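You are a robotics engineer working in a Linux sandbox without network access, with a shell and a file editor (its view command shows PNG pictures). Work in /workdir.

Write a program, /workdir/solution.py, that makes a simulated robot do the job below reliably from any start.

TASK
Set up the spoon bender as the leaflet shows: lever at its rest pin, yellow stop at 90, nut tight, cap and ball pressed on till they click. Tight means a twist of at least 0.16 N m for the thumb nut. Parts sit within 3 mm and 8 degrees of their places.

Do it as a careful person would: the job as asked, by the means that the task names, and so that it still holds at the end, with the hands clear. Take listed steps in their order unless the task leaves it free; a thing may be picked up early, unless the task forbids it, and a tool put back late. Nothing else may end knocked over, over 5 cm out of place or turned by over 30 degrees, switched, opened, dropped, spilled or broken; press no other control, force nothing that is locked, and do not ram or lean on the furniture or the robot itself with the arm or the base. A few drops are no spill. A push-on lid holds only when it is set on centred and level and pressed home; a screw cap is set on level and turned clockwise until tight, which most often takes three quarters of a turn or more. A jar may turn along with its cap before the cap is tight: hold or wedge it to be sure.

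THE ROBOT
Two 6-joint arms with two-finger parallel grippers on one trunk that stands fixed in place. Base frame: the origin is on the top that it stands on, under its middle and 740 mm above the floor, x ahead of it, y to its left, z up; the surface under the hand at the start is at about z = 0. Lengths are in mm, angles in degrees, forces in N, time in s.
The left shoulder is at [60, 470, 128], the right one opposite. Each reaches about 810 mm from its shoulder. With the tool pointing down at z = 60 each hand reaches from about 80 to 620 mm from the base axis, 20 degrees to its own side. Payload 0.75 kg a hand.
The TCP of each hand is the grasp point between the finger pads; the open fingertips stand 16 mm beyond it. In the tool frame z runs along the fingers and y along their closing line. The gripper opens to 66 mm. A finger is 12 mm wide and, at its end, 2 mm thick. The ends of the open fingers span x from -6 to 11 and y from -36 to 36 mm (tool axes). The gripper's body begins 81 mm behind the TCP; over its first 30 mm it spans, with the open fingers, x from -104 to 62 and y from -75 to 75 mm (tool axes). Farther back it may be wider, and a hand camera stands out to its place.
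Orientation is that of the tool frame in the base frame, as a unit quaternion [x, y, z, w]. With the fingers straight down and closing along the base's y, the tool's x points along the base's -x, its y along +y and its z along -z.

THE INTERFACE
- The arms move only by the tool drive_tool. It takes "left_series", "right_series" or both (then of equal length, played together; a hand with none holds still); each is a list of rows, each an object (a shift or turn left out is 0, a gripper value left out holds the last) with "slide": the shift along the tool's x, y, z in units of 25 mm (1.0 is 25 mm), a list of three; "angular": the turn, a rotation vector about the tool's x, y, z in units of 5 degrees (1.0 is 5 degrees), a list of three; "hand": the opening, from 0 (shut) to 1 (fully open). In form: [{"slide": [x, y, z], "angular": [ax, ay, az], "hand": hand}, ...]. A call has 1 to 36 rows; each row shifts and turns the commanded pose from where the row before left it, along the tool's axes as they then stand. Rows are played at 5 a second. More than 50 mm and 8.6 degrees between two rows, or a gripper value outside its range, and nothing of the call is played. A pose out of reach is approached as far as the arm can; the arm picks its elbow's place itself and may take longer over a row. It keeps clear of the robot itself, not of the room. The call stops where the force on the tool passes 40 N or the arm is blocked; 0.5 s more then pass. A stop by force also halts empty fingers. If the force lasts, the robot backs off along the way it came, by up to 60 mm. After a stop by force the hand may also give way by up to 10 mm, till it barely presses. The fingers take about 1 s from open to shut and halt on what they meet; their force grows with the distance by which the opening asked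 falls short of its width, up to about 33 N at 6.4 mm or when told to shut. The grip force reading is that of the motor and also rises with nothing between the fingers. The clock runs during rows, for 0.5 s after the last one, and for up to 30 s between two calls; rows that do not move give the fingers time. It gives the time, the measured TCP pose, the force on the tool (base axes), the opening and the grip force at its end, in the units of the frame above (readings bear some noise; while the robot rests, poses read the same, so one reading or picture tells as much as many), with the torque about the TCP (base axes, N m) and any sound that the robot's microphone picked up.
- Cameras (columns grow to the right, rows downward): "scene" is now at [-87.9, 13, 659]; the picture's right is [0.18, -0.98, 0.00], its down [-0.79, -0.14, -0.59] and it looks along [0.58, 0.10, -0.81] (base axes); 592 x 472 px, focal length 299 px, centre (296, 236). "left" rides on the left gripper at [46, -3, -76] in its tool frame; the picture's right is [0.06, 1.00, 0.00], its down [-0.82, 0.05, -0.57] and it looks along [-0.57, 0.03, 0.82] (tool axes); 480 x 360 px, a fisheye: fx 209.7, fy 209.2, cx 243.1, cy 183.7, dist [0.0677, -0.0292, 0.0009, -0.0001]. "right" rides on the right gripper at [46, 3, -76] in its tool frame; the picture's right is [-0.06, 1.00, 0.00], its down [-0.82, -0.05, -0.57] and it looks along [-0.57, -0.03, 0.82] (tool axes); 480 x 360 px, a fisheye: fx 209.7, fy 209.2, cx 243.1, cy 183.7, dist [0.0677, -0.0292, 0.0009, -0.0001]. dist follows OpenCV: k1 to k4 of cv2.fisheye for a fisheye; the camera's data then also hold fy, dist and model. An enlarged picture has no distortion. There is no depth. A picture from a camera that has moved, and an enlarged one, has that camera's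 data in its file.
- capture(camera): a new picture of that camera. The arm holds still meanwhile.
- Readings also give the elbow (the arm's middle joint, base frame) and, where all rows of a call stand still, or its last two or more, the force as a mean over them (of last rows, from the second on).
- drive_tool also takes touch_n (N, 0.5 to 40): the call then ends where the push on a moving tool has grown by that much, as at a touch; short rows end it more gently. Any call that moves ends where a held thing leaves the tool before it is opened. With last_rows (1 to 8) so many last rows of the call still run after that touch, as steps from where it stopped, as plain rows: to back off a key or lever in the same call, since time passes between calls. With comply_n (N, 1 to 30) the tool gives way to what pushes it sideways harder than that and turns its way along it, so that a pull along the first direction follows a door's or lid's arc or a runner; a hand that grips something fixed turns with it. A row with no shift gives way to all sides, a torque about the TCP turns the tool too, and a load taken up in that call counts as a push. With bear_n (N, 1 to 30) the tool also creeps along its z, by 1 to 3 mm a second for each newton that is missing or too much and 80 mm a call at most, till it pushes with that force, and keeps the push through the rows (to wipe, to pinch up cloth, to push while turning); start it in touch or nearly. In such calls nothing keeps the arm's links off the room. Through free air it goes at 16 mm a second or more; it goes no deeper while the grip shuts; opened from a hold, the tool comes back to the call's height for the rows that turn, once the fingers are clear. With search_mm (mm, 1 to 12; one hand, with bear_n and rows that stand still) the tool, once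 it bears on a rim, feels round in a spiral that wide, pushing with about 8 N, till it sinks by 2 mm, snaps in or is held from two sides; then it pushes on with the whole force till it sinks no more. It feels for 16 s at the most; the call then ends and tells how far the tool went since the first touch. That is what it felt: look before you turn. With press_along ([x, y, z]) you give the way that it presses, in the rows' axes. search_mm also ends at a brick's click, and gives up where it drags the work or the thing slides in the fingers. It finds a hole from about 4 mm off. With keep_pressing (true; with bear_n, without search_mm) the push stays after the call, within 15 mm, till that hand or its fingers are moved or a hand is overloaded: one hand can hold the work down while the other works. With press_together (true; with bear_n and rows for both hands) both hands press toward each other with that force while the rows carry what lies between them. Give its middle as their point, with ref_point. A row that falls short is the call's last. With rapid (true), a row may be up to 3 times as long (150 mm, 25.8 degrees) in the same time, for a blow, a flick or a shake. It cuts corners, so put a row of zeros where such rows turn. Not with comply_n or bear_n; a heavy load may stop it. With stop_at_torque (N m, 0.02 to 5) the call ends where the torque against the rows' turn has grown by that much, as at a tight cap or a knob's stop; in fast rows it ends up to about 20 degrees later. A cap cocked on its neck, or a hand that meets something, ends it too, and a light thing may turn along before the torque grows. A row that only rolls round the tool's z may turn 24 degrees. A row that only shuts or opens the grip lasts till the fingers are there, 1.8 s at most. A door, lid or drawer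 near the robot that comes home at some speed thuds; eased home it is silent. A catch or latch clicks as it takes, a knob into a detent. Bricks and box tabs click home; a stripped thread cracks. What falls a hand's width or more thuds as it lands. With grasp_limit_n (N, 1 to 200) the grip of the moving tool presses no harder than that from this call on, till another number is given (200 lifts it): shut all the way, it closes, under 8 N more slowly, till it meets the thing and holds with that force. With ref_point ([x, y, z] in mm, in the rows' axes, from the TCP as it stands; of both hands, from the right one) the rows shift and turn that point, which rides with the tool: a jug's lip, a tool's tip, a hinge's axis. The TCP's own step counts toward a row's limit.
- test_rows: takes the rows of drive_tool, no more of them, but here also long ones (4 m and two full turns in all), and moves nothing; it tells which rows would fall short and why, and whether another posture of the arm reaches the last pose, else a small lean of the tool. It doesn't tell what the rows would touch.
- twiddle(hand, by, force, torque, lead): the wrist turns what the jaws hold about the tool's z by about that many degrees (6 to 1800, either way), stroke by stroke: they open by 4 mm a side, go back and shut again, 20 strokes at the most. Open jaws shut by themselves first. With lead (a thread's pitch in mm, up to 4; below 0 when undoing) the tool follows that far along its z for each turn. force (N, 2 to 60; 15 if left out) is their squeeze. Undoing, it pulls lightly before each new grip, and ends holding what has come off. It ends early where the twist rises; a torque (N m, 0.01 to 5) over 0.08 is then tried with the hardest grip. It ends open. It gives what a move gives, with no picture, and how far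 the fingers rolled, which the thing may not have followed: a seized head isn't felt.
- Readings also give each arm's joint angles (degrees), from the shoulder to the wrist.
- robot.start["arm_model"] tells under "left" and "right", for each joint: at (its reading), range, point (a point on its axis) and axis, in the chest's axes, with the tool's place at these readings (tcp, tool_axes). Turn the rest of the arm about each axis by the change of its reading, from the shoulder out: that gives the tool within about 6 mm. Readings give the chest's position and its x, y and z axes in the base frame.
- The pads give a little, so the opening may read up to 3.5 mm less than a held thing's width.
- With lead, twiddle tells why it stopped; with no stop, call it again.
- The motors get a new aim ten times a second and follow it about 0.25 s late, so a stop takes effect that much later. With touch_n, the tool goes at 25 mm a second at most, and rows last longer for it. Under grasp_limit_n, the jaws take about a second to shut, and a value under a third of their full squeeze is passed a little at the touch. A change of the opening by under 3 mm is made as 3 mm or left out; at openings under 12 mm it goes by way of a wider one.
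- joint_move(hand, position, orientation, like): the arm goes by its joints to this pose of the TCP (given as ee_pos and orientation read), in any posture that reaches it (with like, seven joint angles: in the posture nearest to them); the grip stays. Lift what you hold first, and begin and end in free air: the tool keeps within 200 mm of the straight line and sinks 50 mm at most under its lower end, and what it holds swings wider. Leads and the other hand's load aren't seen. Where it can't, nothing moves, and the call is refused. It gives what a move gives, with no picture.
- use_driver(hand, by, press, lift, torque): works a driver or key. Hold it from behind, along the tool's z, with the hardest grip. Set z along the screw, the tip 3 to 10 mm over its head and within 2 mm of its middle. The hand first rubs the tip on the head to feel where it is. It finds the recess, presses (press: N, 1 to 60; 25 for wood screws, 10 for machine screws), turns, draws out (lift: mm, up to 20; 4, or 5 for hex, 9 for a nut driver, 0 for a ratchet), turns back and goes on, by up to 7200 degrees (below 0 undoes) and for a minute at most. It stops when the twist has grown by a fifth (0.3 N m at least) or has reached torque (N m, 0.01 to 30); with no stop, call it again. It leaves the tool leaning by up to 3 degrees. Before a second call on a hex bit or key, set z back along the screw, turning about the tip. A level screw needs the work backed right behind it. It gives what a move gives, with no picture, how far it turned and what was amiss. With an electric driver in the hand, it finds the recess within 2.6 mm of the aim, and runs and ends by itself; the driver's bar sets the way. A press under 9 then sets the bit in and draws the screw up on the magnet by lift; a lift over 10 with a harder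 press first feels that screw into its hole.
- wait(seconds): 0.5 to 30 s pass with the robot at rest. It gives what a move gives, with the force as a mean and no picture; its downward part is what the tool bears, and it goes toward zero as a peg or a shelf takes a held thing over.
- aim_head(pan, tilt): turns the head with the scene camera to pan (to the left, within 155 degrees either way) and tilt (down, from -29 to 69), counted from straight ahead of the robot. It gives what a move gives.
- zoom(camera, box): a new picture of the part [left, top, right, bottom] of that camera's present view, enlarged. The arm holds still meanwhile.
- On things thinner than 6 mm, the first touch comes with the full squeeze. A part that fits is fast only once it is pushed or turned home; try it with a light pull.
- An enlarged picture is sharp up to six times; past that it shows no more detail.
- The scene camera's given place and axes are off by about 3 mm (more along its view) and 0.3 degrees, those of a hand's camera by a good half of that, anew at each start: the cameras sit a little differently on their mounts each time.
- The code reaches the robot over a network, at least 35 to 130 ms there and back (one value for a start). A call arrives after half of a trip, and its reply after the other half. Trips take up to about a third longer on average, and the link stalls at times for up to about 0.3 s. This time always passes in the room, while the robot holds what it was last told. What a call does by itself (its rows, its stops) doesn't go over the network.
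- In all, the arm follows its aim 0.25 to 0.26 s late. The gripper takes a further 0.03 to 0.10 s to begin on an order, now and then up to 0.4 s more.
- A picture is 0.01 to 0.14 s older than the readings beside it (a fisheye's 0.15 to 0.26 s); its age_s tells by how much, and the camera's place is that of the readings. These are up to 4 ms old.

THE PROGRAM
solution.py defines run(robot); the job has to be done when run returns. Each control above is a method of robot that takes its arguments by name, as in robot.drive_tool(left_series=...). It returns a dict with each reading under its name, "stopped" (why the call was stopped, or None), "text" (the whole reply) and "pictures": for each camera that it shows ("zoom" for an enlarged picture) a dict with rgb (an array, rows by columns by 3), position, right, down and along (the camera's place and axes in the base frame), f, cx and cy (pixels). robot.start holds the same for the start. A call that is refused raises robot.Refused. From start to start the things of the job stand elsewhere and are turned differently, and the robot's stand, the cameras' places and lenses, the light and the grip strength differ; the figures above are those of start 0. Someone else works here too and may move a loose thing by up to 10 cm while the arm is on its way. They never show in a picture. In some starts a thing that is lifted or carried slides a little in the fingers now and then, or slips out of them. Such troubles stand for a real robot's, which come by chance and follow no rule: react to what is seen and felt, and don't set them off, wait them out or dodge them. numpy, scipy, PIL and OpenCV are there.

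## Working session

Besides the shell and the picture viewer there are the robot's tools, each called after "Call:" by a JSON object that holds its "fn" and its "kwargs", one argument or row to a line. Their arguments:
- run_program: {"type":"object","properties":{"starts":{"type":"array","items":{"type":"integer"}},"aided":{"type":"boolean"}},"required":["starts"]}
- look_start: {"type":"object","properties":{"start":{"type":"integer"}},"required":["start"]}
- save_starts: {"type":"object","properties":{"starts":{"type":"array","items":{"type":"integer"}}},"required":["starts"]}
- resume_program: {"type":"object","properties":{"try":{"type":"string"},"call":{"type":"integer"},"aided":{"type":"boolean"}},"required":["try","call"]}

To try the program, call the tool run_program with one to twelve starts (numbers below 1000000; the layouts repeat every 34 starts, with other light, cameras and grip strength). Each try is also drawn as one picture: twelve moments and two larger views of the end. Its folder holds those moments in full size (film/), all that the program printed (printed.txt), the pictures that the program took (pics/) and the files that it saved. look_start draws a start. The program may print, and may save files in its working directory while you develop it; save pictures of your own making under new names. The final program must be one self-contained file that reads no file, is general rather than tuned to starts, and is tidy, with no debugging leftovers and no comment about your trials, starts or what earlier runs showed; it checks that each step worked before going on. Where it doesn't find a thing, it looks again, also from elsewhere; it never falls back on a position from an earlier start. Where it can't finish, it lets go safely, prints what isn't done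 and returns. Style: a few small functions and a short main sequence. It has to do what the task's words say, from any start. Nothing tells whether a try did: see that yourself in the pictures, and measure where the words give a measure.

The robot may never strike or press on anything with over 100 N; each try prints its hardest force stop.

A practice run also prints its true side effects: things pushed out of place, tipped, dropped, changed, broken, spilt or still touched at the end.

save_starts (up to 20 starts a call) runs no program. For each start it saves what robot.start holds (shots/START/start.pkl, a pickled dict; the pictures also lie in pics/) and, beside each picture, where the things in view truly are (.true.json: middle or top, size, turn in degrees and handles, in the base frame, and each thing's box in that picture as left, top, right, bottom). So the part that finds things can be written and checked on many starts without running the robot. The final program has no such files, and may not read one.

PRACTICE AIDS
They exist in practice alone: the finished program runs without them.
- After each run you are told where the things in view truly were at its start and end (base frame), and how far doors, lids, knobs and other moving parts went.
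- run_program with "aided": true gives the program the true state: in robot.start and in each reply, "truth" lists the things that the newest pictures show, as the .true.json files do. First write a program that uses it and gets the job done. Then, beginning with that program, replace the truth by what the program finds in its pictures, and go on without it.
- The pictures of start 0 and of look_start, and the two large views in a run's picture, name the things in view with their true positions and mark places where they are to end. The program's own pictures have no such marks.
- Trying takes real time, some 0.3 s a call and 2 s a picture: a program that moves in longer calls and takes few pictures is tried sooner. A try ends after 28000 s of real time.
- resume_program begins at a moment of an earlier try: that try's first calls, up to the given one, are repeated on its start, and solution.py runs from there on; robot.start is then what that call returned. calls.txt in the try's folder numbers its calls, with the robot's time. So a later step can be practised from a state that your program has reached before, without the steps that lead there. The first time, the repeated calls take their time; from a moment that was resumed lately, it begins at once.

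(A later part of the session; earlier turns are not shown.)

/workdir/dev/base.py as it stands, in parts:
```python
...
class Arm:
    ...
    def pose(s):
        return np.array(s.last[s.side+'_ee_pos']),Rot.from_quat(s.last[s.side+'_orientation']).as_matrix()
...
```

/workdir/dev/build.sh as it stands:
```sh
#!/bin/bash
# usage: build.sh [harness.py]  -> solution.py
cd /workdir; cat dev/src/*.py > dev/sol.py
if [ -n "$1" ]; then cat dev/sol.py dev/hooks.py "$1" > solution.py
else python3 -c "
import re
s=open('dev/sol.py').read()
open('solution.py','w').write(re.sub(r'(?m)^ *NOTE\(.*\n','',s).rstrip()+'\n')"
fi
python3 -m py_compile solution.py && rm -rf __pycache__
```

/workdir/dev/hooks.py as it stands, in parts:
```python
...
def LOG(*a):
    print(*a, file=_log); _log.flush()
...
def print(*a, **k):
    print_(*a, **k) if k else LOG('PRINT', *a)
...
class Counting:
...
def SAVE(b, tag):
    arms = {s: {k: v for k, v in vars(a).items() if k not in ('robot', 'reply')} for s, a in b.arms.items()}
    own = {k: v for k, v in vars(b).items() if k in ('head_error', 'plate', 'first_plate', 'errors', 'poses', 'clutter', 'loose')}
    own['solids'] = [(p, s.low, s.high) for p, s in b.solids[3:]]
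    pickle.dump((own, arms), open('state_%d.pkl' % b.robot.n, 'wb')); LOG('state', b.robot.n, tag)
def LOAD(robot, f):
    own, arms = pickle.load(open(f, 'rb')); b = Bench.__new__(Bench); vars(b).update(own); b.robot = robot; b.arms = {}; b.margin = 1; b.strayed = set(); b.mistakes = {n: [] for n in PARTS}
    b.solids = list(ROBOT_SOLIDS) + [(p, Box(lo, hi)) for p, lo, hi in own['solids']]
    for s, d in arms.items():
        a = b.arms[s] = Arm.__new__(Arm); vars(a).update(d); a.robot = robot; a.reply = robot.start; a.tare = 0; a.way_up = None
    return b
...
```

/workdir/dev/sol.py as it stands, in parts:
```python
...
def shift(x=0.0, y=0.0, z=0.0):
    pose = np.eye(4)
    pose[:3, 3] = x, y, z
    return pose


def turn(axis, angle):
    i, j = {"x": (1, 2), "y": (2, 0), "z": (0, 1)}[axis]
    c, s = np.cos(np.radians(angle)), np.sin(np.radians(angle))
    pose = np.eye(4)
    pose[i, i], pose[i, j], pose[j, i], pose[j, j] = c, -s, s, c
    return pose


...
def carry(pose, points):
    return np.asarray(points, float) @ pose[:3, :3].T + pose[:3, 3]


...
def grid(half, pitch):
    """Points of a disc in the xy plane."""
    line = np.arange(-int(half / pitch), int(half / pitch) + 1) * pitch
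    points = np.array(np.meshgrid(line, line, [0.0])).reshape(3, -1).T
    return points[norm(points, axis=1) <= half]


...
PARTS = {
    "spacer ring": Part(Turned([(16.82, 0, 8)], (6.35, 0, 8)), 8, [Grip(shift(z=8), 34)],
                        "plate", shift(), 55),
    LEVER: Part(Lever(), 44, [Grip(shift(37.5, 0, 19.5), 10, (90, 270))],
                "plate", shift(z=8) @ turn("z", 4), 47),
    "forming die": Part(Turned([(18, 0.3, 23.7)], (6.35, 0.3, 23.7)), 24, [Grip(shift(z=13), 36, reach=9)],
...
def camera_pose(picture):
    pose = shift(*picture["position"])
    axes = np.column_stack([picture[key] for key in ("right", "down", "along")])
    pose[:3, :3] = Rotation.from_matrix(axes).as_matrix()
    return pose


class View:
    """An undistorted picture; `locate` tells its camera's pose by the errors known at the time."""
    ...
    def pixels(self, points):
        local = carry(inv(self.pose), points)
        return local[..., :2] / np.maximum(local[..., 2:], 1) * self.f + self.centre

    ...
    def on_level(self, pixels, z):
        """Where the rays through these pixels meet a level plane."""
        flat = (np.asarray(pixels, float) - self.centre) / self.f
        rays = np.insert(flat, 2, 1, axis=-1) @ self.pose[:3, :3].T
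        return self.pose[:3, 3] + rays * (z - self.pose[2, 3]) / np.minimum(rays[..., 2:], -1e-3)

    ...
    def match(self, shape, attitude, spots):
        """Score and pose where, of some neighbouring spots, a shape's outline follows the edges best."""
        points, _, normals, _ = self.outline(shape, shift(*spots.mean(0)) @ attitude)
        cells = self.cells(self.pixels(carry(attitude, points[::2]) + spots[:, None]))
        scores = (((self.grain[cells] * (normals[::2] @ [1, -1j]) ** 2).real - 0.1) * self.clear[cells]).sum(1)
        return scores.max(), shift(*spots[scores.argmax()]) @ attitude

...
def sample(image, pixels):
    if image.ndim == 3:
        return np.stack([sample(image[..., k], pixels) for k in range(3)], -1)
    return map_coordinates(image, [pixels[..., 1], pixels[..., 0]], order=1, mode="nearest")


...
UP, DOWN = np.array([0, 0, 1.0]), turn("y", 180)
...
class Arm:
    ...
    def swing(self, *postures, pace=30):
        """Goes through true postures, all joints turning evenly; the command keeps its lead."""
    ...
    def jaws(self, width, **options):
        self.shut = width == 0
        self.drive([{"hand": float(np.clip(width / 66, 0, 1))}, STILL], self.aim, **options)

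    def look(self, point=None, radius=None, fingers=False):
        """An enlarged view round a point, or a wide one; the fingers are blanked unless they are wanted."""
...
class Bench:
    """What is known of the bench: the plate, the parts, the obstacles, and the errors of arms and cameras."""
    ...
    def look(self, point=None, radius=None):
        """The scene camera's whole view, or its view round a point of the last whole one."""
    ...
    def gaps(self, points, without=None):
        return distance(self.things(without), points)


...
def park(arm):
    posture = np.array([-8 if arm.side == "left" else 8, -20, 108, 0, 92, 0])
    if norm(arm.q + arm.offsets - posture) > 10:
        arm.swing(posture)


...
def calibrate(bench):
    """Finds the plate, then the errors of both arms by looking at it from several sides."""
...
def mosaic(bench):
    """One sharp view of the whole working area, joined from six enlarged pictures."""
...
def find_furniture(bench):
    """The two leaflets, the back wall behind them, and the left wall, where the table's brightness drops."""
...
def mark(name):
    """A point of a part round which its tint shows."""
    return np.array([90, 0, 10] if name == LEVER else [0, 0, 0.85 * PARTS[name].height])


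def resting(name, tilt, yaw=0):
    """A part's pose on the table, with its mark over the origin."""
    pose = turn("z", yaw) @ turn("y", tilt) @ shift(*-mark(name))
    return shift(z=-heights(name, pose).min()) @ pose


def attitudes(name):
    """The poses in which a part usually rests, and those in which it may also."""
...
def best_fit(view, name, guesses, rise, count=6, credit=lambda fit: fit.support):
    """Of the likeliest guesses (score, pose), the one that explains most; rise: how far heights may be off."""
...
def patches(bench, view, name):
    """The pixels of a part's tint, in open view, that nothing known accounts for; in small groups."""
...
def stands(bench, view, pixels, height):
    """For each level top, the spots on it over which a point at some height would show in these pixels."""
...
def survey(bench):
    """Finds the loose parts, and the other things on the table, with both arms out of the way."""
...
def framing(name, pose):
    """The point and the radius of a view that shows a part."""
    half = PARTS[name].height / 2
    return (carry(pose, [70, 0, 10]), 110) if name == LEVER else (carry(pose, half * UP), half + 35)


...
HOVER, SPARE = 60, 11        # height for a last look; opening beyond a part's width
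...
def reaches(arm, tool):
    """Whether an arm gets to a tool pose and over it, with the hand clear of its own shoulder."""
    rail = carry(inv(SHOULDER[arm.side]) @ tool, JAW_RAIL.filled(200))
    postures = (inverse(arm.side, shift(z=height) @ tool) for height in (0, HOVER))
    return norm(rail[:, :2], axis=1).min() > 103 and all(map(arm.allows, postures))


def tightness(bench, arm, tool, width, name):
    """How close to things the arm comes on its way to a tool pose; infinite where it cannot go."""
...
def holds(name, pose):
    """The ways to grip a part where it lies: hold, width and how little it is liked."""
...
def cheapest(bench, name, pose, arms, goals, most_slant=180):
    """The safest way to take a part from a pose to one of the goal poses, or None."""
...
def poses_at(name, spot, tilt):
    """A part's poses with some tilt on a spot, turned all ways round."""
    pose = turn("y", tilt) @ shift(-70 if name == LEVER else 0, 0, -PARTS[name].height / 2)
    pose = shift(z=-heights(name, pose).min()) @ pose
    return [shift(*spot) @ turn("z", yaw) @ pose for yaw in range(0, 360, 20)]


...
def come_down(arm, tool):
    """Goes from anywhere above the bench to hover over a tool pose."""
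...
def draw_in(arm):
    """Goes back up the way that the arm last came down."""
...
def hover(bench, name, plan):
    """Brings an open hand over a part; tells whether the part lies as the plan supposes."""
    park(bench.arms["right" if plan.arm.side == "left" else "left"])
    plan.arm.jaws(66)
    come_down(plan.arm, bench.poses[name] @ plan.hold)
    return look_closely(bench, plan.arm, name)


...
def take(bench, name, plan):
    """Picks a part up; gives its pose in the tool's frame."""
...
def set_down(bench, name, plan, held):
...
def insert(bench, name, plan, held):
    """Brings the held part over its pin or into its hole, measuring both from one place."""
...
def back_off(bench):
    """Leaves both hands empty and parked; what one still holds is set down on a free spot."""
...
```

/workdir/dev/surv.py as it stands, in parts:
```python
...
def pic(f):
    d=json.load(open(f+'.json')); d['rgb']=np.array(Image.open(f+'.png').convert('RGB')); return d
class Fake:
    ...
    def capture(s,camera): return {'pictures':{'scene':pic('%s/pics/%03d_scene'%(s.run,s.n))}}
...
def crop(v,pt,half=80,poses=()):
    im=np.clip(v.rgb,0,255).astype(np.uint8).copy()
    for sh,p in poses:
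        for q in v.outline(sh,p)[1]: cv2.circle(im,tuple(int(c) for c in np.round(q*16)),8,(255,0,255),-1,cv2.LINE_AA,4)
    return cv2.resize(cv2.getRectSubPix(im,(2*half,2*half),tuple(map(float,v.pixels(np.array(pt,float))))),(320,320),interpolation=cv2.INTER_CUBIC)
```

View /workdir/view/m.png

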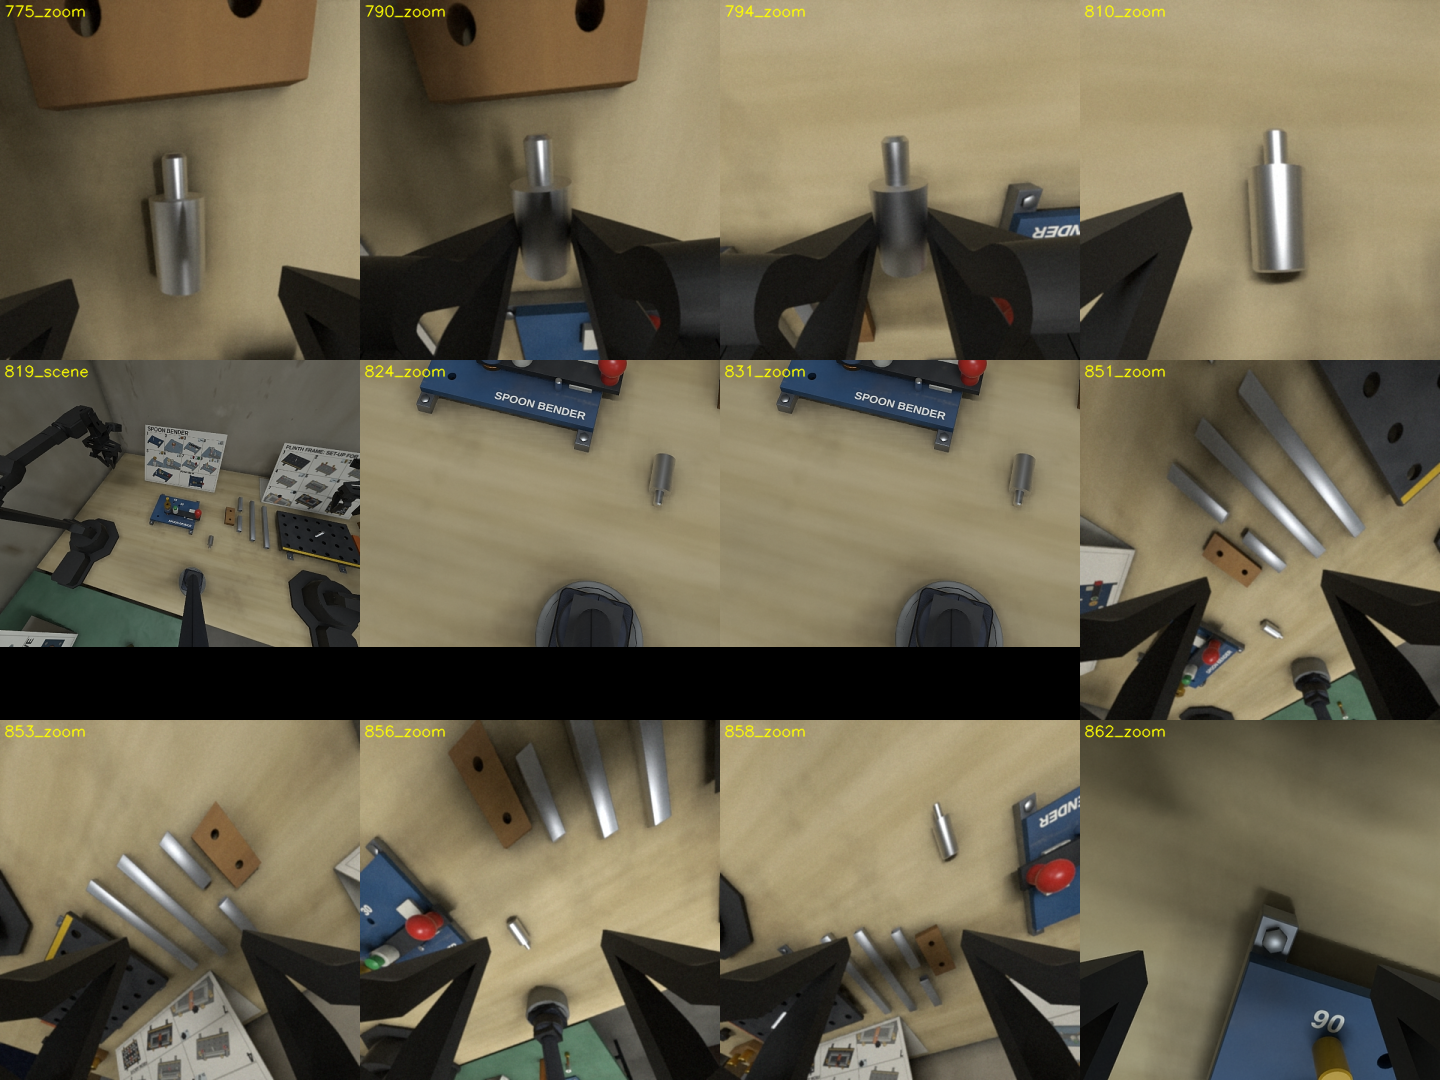

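```bash
cd /workdir; cat runs/035_start24/pics/810_zoom.json | head -40 | tr -d ' \n'; echo; cat dev/surv.py | head -60; cat dev/closetest.py | head -50
```

```text
{"position":[197.6,-69.1,177.5],"right":[0.1057,0.977,0.1853],"down":[0.9909,-0.1192,0.063],"along":[0.0836,0.177,-0.9806],"f":519.2,"cx":320.6,"cy":366.6,"age_s":0.179}
"""python3 dev/surv.py RUN STATE SCENE_INDEX name  -> re-run find_part on a saved survey"""
import sys,json; sys.path.insert(0,'/workdir/dev')
from plantest import *
from PIL import Image
def pic(f):
    d=json.load(open(f+'.json')); d['rgb']=np.array(Image.open(f+'.png').convert('RGB')); return d
class Fake:
    def __init__(s,run,n): s.run,s.n=run,n
    def capture(s,camera): return {'pictures':{'scene':pic('%s/pics/%03d_scene'%(s.run,s.n))}}
    def zoom(s,camera,box): s.n+=1; return {'pictures':{'zoom':pic('%s/pics/%03d_zoom'%(s.run,s.n))}}
def surveys(run):
    ns=sorted(int(f.split('/')[-1].split('_')[0]) for f in glob.glob(run+'/pics/*_scene.png'))
    return [n for n in ns if len(glob.glob('%s/pics/%03d_zoom.png'%(run,n+6))) and not any(m in ns for m in range(n+1,n+7)) and all(glob.glob('%s/pics/%03d_zoom.png'%(run,n+k)) for k in range(1,7))]
def state_before(run,n):
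    return '%s/state_%d.pkl'%(run,max([k for k in (int(f.split('_')[-1][:-4]) for f in glob.glob(run+'/state_*.pkl')) if k<=n]))
def setup(run,n):
    b=LOAD(state_before(run,n)); b.robot=Fake(run,n); b.poses={k:p for k,p in b.poses.items() if k not in b.loose}; v=mosaic(b); return b,v
def crop(v,pt,half=80,poses=()):
    im=np.clip(v.rgb,0,255).astype(np.uint8).copy()
    for sh,p in poses:
        for q in v.outline(sh,p)[1]: cv2.circle(im,tuple(int(c) for c in np.round(q*16)),8,(255,0,255),-1,cv2.LINE_AA,4)
    return cv2.resize(cv2.getRectSubPix(im,(2*half,2*half),tuple(map(float,v.pixels(np.array(pt,float))))),(320,320),interpolation=cv2.INTER_CUBIC)
"""python3 dev/closetest.py RUNGLOB: look_closely on saved close views"""
import sys,re; sys.path.insert(0,'/workdir/dev')
from plantest import *
np.set_printoptions(suppress=True,precision=1,linewidth=200)
class B: pass
for r in sorted(glob.glob('/workdir/runs/'+sys.argv[1])):
    L=open(r+'/log.txt').read().split('\n'); out=[];ts=[]
    for i,l in enumerate(L):
        if l.startswith('=='): name=re.match(r'== (.*) \d+ t',l).group(1)
        if l.strip().startswith('close') and (L[i+1].strip().startswith('moved') or 'not where' in L[i+1]):
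            k=int(l.split()[1][1:]); d=pickle.load(open('%s/v%03d.pkl'%(r,k),'rb'))
            v=View(d['picture'],lambda:d['pose'],norm(d['pose'][:3,3]-d['fit'][:3,3]))
            b=B(); b.poses={name:d['fit']}; b.mistakes={name:[]}; a=B(); a.look=lambda *x:v
            t=time.time()
            try:
                ok=look_closely(b,a,name); s=step_between(d['fit'],b.poses[name])
                if abs(s[:3]).max()>1.2 or abs(s[3:]).max()>4 or float(l.split()[-1])<.55: out.append('v%d %s %s %s'%(k,name,l.split()[-1],s))
            except Trouble: out.append('v%d %s %s none'%(k,name,l.split()[-1]))
            ts.append(time.time()-t)
    print(r[-10:],len(ts),'max t %.1f'%max(ts)); print('\n'.join(out))
```

```bash
cd /workdir; export OMP_NUM_THREADS=1 OPENBLAS_NUM_THREADS=1; cat > /tmp/t3.py <<'E'
import sys; sys.path.insert(0,'/workdir/dev')
from surv import *
np.set_printoptions(suppress=True,precision=2,linewidth=200)
run='runs/035_start24'; name='tall stop'; shape=PARTS[name].shape
p=pic(run+'/pics/810_zoom'); v=View(p,lambda:camera_pose(p),160)
spot=v.on_level([260,290],12); print(spot)
spots=grid(24,.9)+[*spot[:2],0]
gs=[v.match(shape,a,spots+r*UP) for a in sum(attitudes(name),[]) for r in (-7,0,7)]
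gs.sort(key=lambda g:-g[0]); ims=[]
for s,g in gs[:4]:
    f=best_fit(v,name,[(s,g)],3); print(round(s,1),g[:3,3],g[:3,2],f.support,f.pose[:3,3],f.pose[:3,2])
    ims.append(crop(v,spot,130,[(shape,f.pose)]))
b=LOAD('runs/034_start70/'+sorted(f.split('/')[-1] for f in glob.glob('runs/034_start70/state_*'))[0]); b.head_error=np.eye(4); b.plate=shift(275,180,30)@turn('z',-90); b.robot=Fake(run,826); b.poses={}; b.strayed={name}
m=mosaic(b); gr=patches(b,m,name); print([ (len(g),m.on_level(g.mean(0),12).round()[:2].tolist()) for g in gr])
c=m.pixels(np.array([185,-47,20.])); print('tint',sample(m.tints,np.array([c+[dx,0] for dx in range(-12,13,3)])))
ims2=[]
for g in gr:
    if norm(m.on_level(g.mean(0),12)[:2]-[180,-47])<50:
        ms=[m.match(shape,pose,s) for pose in sum(attitudes(name),[]) for s in stands(b,m,g,carry(pose,mark(name))[2])]
        ms.sort(key=lambda x:-x[0])
        for s,gg in ms[:2]:
            f=best_fit(m,name,[(s,gg)],.1); print(round(s,1),f.support,f.pose[:3,3],f.pose[:3,2]); ims2.append(crop(m,[180,-47,12],60,[(shape,f.pose)]))
ims2=(ims2+[ims[0]*0]*4)[:4]
cv2.imwrite('view/a.png',np.vstack([np.hstack(ims),np.hstack(ims2)])[...,::-1])
E
python3 /tmp/t3.py
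```

```text
[185.51 -55.79  12.  ]
23.7 [155.11 -56.69  12.  ] [1. 0. 0.] 0.3821138211382114 [154.14 -55.2   10.95] [ 1.   -0.04 -0.01]
23.2 [201.71 -58.49  51.  ] [ 0.  0. -1.] 0.2376237623762376 [201.65 -58.66  51.01] [ 0.  0. -1.]
21.8 [200.81 -57.59  58.  ] [ 0.  0. -1.] 0.3560606060606061 [201.11 -56.94  58.65] [-0.  0. -1.]
21.6 [156.01 -56.69   5.  ] [1. 0. 0.] 0.3008130081300813 [154.99 -53.2    3.17] [ 1.   -0.04 -0.  ]
[(13, [271.0, 589.0]), (105, [140.0, 397.0]), (134, [61.0, 355.0]), (45, [666.0, 565.0]), (234, [496.0, 508.0]), (25, [125.0, 376.0]), (46, [103.0, 363.0]), (40, [668.0, 504.0]), (124, [584.0, 398.0]), (207, [456.0, 358.0]), (54, [266.0, 258.0]), (203, [195.0, 240.0]), (167, [575.0, 353.0]), (326, [442.0, 259.0]), (219, [307.0, 195.0]), (416, [203.0, 183.0]), (269, [457.0, 154.0]), (122, [293.0, 141.0]), (480, [226.0, 94.0]), (123, [191.0, 56.0]), (5, [41.0, 40.0]), (278, [457.0, 50.0]), (164, [364.0, 42.0]), (386, [251.0, 29.0]), (257, [180.0, -14.0]), (31, [44.0, -44.0]), (82, [459.0, -20.0]), (36, [377.0, -101.0]), (360, [181.0, -57.0]), (133, [662.0, -164.0]), (803, [416.0, -174.0]), (750, [304.0, -171.0]), (93, [256.0, -174.0]), (126, [661.0, -228.0]), (491, [588.0, -285.0]), (1137, [431.0, -249.0]), (1105, [332.0, -247.0]), (735, [252.0, -249.0]), (1, [201.0, -280.0]), (304, [590.0, -312.0]), (749, [461.0, -327.0]), (612, [351.0, -308.0]), (720, [254.0, -305.0]), (20, [203.0, -292.0]), (261, [458.0, -407.0]), (381, [198.0, -395.0])]
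tint [[-0.21 -0.    0.02]
 [-0.18 -0.01  0.04]
 [-0.29 -0.01  0.07]
 [-0.35 -0.04  0.11]
 [-0.36 -0.06  0.15]
 [-0.26 -0.07  0.19]
 [-0.15 -0.08  0.22]
 [-0.21 -0.08  0.21]
 [-0.33 -0.07  0.2 ]]Traceback (most recent call last):
  File "/tmp/t3.py", line 19, in <module>
    ms=[m.match(shape,pose,s) for pose in sum(attitudes(name),[]) for s in stands(b,m,g,carry(pose,mark(name))[2])]
                                                                           ~~~~~~^^^^^^^^^^^^^^^^^^^^^^^^^^^^^^^^^
  File "<string>", line 825, in stands
  File "<string>", line 651, in tops
KeyError: 'bending lever'
```

View /workdir/view/a.png

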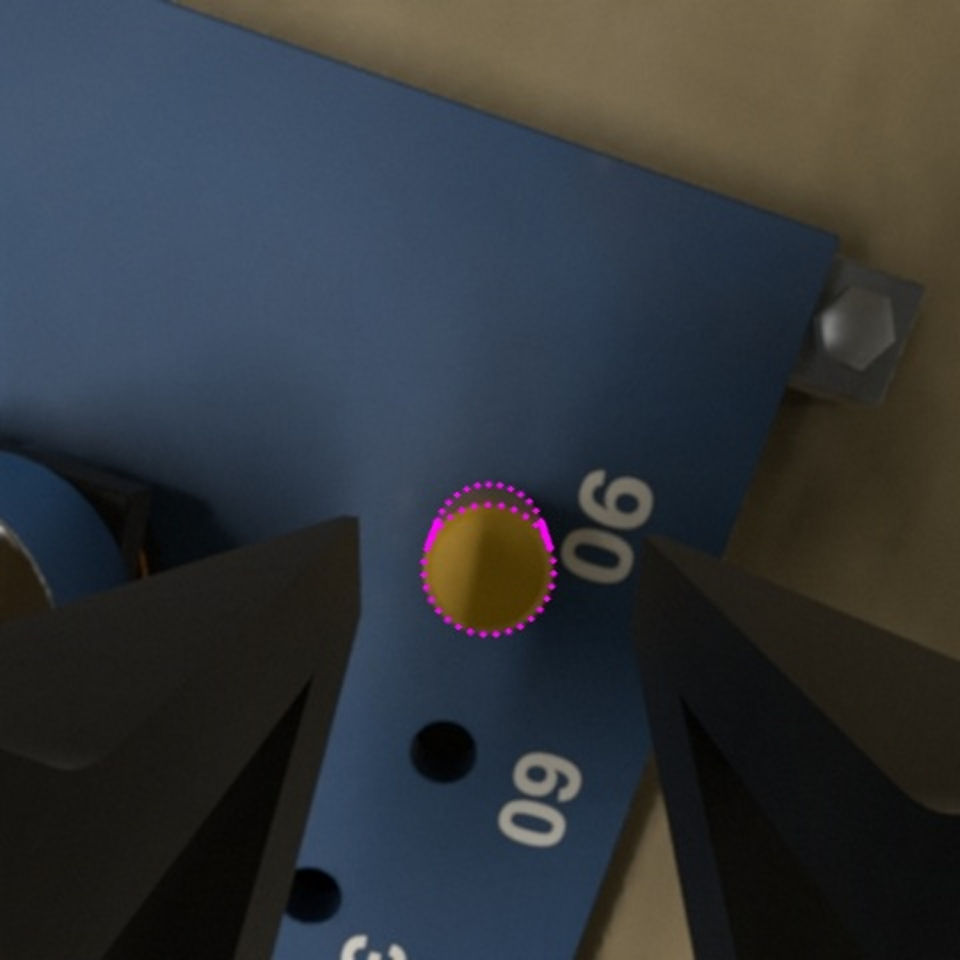

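```bash
cd /workdir; export OMP_NUM_THREADS=1 OPENBLAS_NUM_THREADS=1; sed -i 's/b.poses={}; /b.poses={}; b.loose=list(PARTS); /; s/^m=mosaic(b); gr=patches(b,m,name); print.*/m=mosaic(b); gr=patches(b,m,name)/' /tmp/t3.py; python3 /tmp/t3.py
```

```text
[185.51 -55.79  12.  ]
23.7 [155.11 -56.69  12.  ] [1. 0. 0.] 0.3821138211382114 [154.14 -55.2   10.95] [ 1.   -0.04 -0.01]
23.2 [201.71 -58.49  51.  ] [ 0.  0. -1.] 0.2376237623762376 [201.65 -58.66  51.01] [ 0.  0. -1.]
21.8 [200.81 -57.59  58.  ] [ 0.  0. -1.] 0.3560606060606061 [201.11 -56.94  58.65] [-0.  0. -1.]
21.6 [156.01 -56.69   5.  ] [1. 0. 0.] 0.3008130081300813 [154.99 -53.2    3.17] [ 1.   -0.04 -0.  ]
tint [[-0.21 -0.    0.02]
 [-0.18 -0.01  0.04]
 [-0.29 -0.01  0.07]
 [-0.35 -0.04  0.11]
 [-0.36 -0.06  0.15]
 [-0.26 -0.07  0.19]
 [-0.15 -0.08  0.22]
 [-0.21 -0.08  0.21]
 [-0.33 -0.07  0.2 ]]
17.5 0.4125874125874126 [185.25  39.53  -0.6 ] [-0.  0.  1.]
13.3 0.32666666666666666 [182.29 -45.65  58.  ] [-0.  0. -1.]
20.8 0.6380368098159509 [145.81 -51.44  12.  ] [ 1.   -0.   -0.01]
14.9 0.43558282208588955 [146.44 -59.67  12.  ] [ 0.98  0.2  -0.  ]
```

View /workdir/view/a.png

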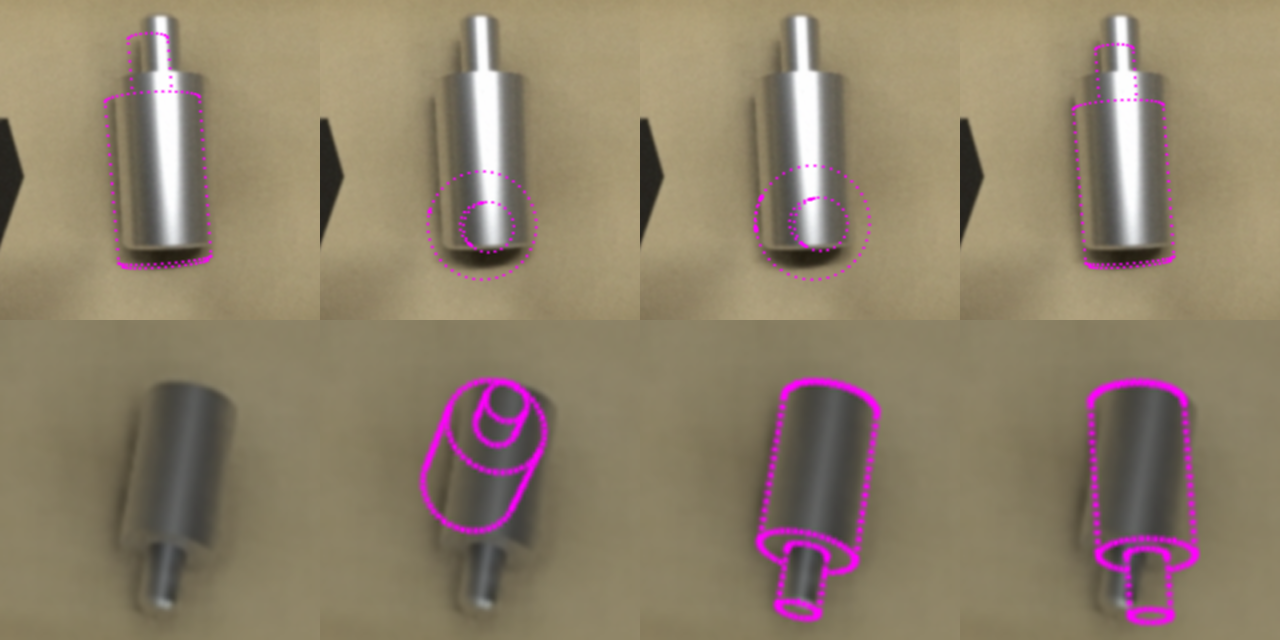

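```bash
cd /workdir; export OMP_NUM_THREADS=1 OPENBLAS_NUM_THREADS=1; cat > /tmp/t3.py <<'E'
import sys; sys.path.insert(0,'/workdir/dev')
from surv import *
np.set_printoptions(suppress=True,precision=2,linewidth=200)
run='runs/035_start24'; name='tall stop'; shape=PARTS[name].shape
p=pic(run+'/pics/810_zoom'); v=View(p,lambda:camera_pose(p),160)
spot=v.on_level([260,290],12); print(spot)
spots=grid(24,.9)+[*spot[:2],0]
gs=[v.match(shape,resting(name,90,y),spots+r*UP) for y in range(-15,16,3) for r in (-7,0,7)]
gs.sort(key=lambda g:-g[0]); ims=[]
for s,g in gs[:12]:
    f=best_fit(v,name,[(s,g)],3); print(round(s,1),g[:3,3],g[:3,2],round(f.support,2),f.pose[:3,3],f.pose[:3,2])
    ims.append(crop(v,spot,130,[(shape,f.pose)]))
g=v.grain; hsv=np.dstack([(np.angle(g)/np.pi*90+90),np.full(g.shape,255),abs(g)*255]).astype(np.uint8)
ims[7]=cv2.resize(cv2.getRectSubPix(cv2.cvtColor(hsv,cv2.COLOR_HSV2RGB),(260,260),tuple(map(float,v.pixels(spot)))),(320,320))
cv2.imwrite('view/a.png',np.vstack([np.hstack(ims[:4]),np.hstack(ims[4:8])])[...,::-1])
E
python3 /tmp/t3.py
```

```text
[185.51 -55.79  12.  ]
26.3 [155.18 -55.01  12.  ] [ 1.   -0.05  0.  ] 0.42 [154.29 -53.57  10.94] [ 1.   -0.08 -0.  ]
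25.6 [156.08 -54.11   5.  ] [ 1.   -0.05  0.  ] 0.4 [155.12 -51.91   2.6 ] [ 1.   -0.07 -0.  ]
25.0 [156.28 -51.53   5.  ] [ 0.99 -0.1   0.  ] 0.43 [155.25 -51.68   2.68] [ 1.  -0.1 -0. ]
24.0 [156.62 -49.87   5.  ] [ 0.99 -0.16  0.  ] 0.37 [155.32 -51.39   3.54] [ 0.99 -0.11 -0.  ]
23.7 [155.11 -56.69  12.  ] [1. 0. 0.] 0.38 [154.14 -55.2   10.95] [ 1.   -0.04 -0.01]
23.7 [155.38 -53.33  12.  ] [ 0.99 -0.1   0.  ] 0.39 [154.44 -53.46  11.4 ] [ 1.   -0.08  0.  ]
21.7 [155.18 -55.91  19.  ] [ 1.   -0.05  0.  ] 0.28 [153.17 -56.01  20.31] [ 1.   -0.05 -0.  ]
21.6 [156.01 -56.69   5.  ] [1. 0. 0.] 0.3 [154.99 -53.2    3.17] [ 1.   -0.04 -0.  ]
21.5 [155.72 -50.77  12.  ] [ 0.99 -0.16  0.  ] 0.29 [154.58 -52.03  10.77] [ 0.99 -0.11 -0.  ]
21.4 [154.48 -53.33  19.  ] [ 0.99 -0.1   0.  ] 0.3 [153.88 -52.7   17.98] [ 0.99 -0.12 -0.  ]
20.8 [157.09 -47.34   5.  ] [ 0.98 -0.21  0.  ] 0.35 [155.18 -51.47   4.48] [ 0.99 -0.11 -0.  ]
20.6 [155.18 -59.27  12.  ] [1.   0.05 0.  ] 0.24 [154.11 -58.26  12.48] [ 1.    0.06 -0.  ]
```

View /workdir/view/a.png

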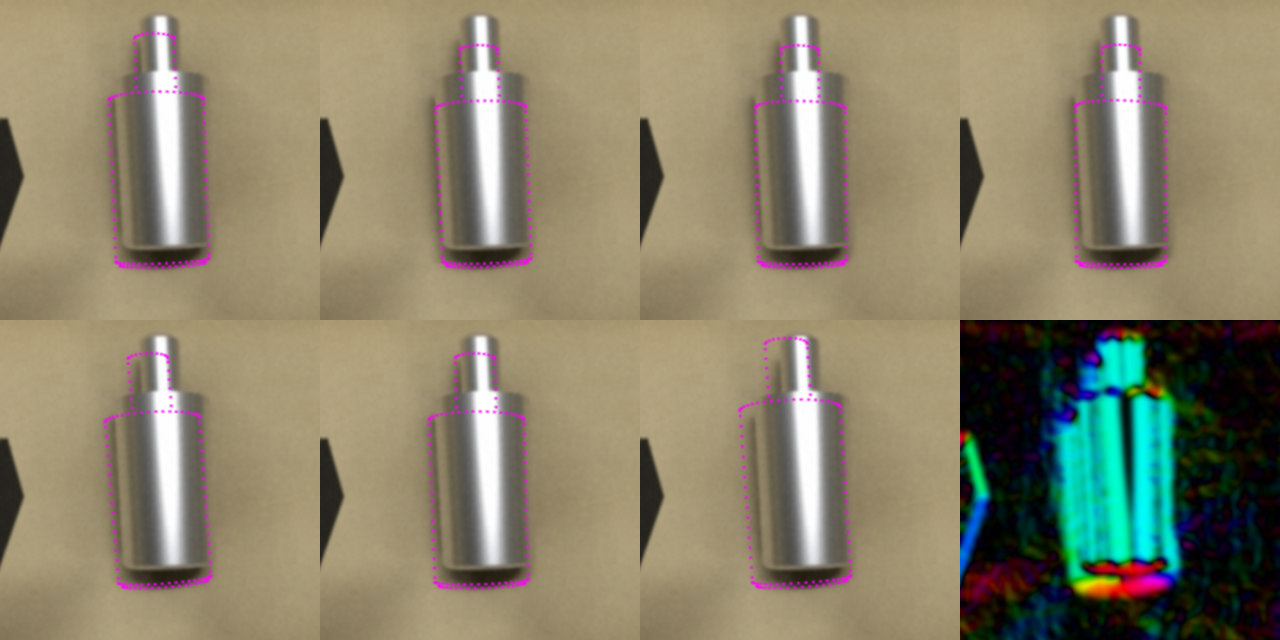

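```bash
cd /workdir; df -h . /tmp | tail -2; du -sh runs; cat > dev/lying.py <<'E'
def PACK(v):
    p = dict(v.picture); p['rgb'] = cv2.imencode('.png', np.clip(p['rgb'], 0, 255).astype(np.uint8))[1]
    return dict(picture=p, pose=v.pose, depth=v.depth, clear=np.packbits(v.clear))
def centre(robot, b, name):
    robot.capture(camera='scene'); r = robot.capture(camera='scene'); t = r['truth']['things'] if isinstance(r['truth'], dict) else r['truth']
    return next((np.array(x['centre'], float) for x in t if x['name'] == name), None)
def run(robot):
    robot = Counting(robot); b = Bench(robot); calibrate(b); find_furniture(b); survey(b); rng = np.random.default_rng(int(abs(b.errors[0]) * 1e5))
    for k, name in enumerate(['tall stop', 'tall stop', 'forming die', 'roller', 'tall stop']):
        try:
            back_off(b)
            if name not in b.poses: survey(b)
            if name not in b.poses: LOG('not found', name); continue
            spots = grid(230, 10) + [260, 40, 10]; spots = spots[spots[:, 0] > 130]
            room = np.minimum(b.gaps(spots, name), np.sort(norm(spots[:, None] - b.clutter[::3], axis=2), axis=1)[:, 3])
            spots = spots[room > min(55, room.max() - 5)]
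            for _ in range(12):
                spot = spots[rng.integers(len(spots))] * [1, 1, 0]; goals = poses_at(name, spot, 90)
                plan = cheapest(b, name, b.poses[name], b.arms.values(), [goals[i] for i in rng.choice(18, 3)])
                if plan: break
            if not plan: LOG('no plan', name); continue
            try: hover(b, name, plan)
            except Trouble: b.poses[name] = b.mistakes[name].pop()
            set_down(b, name, plan, take(b, name, plan))
            back_off(b); c = centre(robot, b, name); goal = b.poses[name]
            if c is None: LOG('unseen', name); continue
            true = shift(*c - carry(goal, PARTS[name].height / 2 * UP)) @ goal
            LOG('laid', name, goal[:3, 3], goal[:3, 2], true[:3, 3] - goal[:3, 3])
            if abs(c[2] - carry(goal, PARTS[name].height / 2 * UP)[2]) > 4: b.poses.pop(name); continue
            b.poses[name] = true
            views = [mosaic(b)]
            for side, bearings in (("left", (-10, -35, -60)), ("right", (20, 45, 65))):
                arm = b.arms[side]
                for bearing, roll in itertools.product(bearings, (-90, 90)):
                    arm.swing(np.array([bearing, 5, 85, 0, 90, roll])); views.append(arm.look())
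                park(arm)
            opts = [(arm, h, w) for h, w, c in holds(name, true) if c < 50 for arm in b.arms.values() if reaches(arm, true @ h)]
            close = []
            for i in rng.permutation(len(opts))[:14]:
                arm, h, w = opts[i]
                if len(close) >= 4 or tightness(b, arm, true @ h, w + SPARE, name) == np.inf: continue
                park(b.arms["right" if arm.side == "left" else "left"]); arm.jaws(66); come_down(arm, true @ h)
                close.append(arm.look(*framing(name, true))); draw_in(arm)
            SAVE(b, name)
            pickle.dump(dict(name=name, true=true, goal=goal, state=robot.n, views=[PACK(v) for v in views], close=[PACK(v) for v in close]), open('lying_%d.pkl' % k, 'wb'))
        except (Trouble, robot.Refused) as e: LOG('trouble', name, e); b.poses.pop(name, None)
        except Exception: LOG(traceback.format_exc()[-700:])
    back_off(b)
E
dev/build.sh dev/lying.py
```

```text
/dev/vda        252G  7.4G   74G  10% /
/dev/vda        252G  7.4G   74G  10% /
5.7G	runs
```

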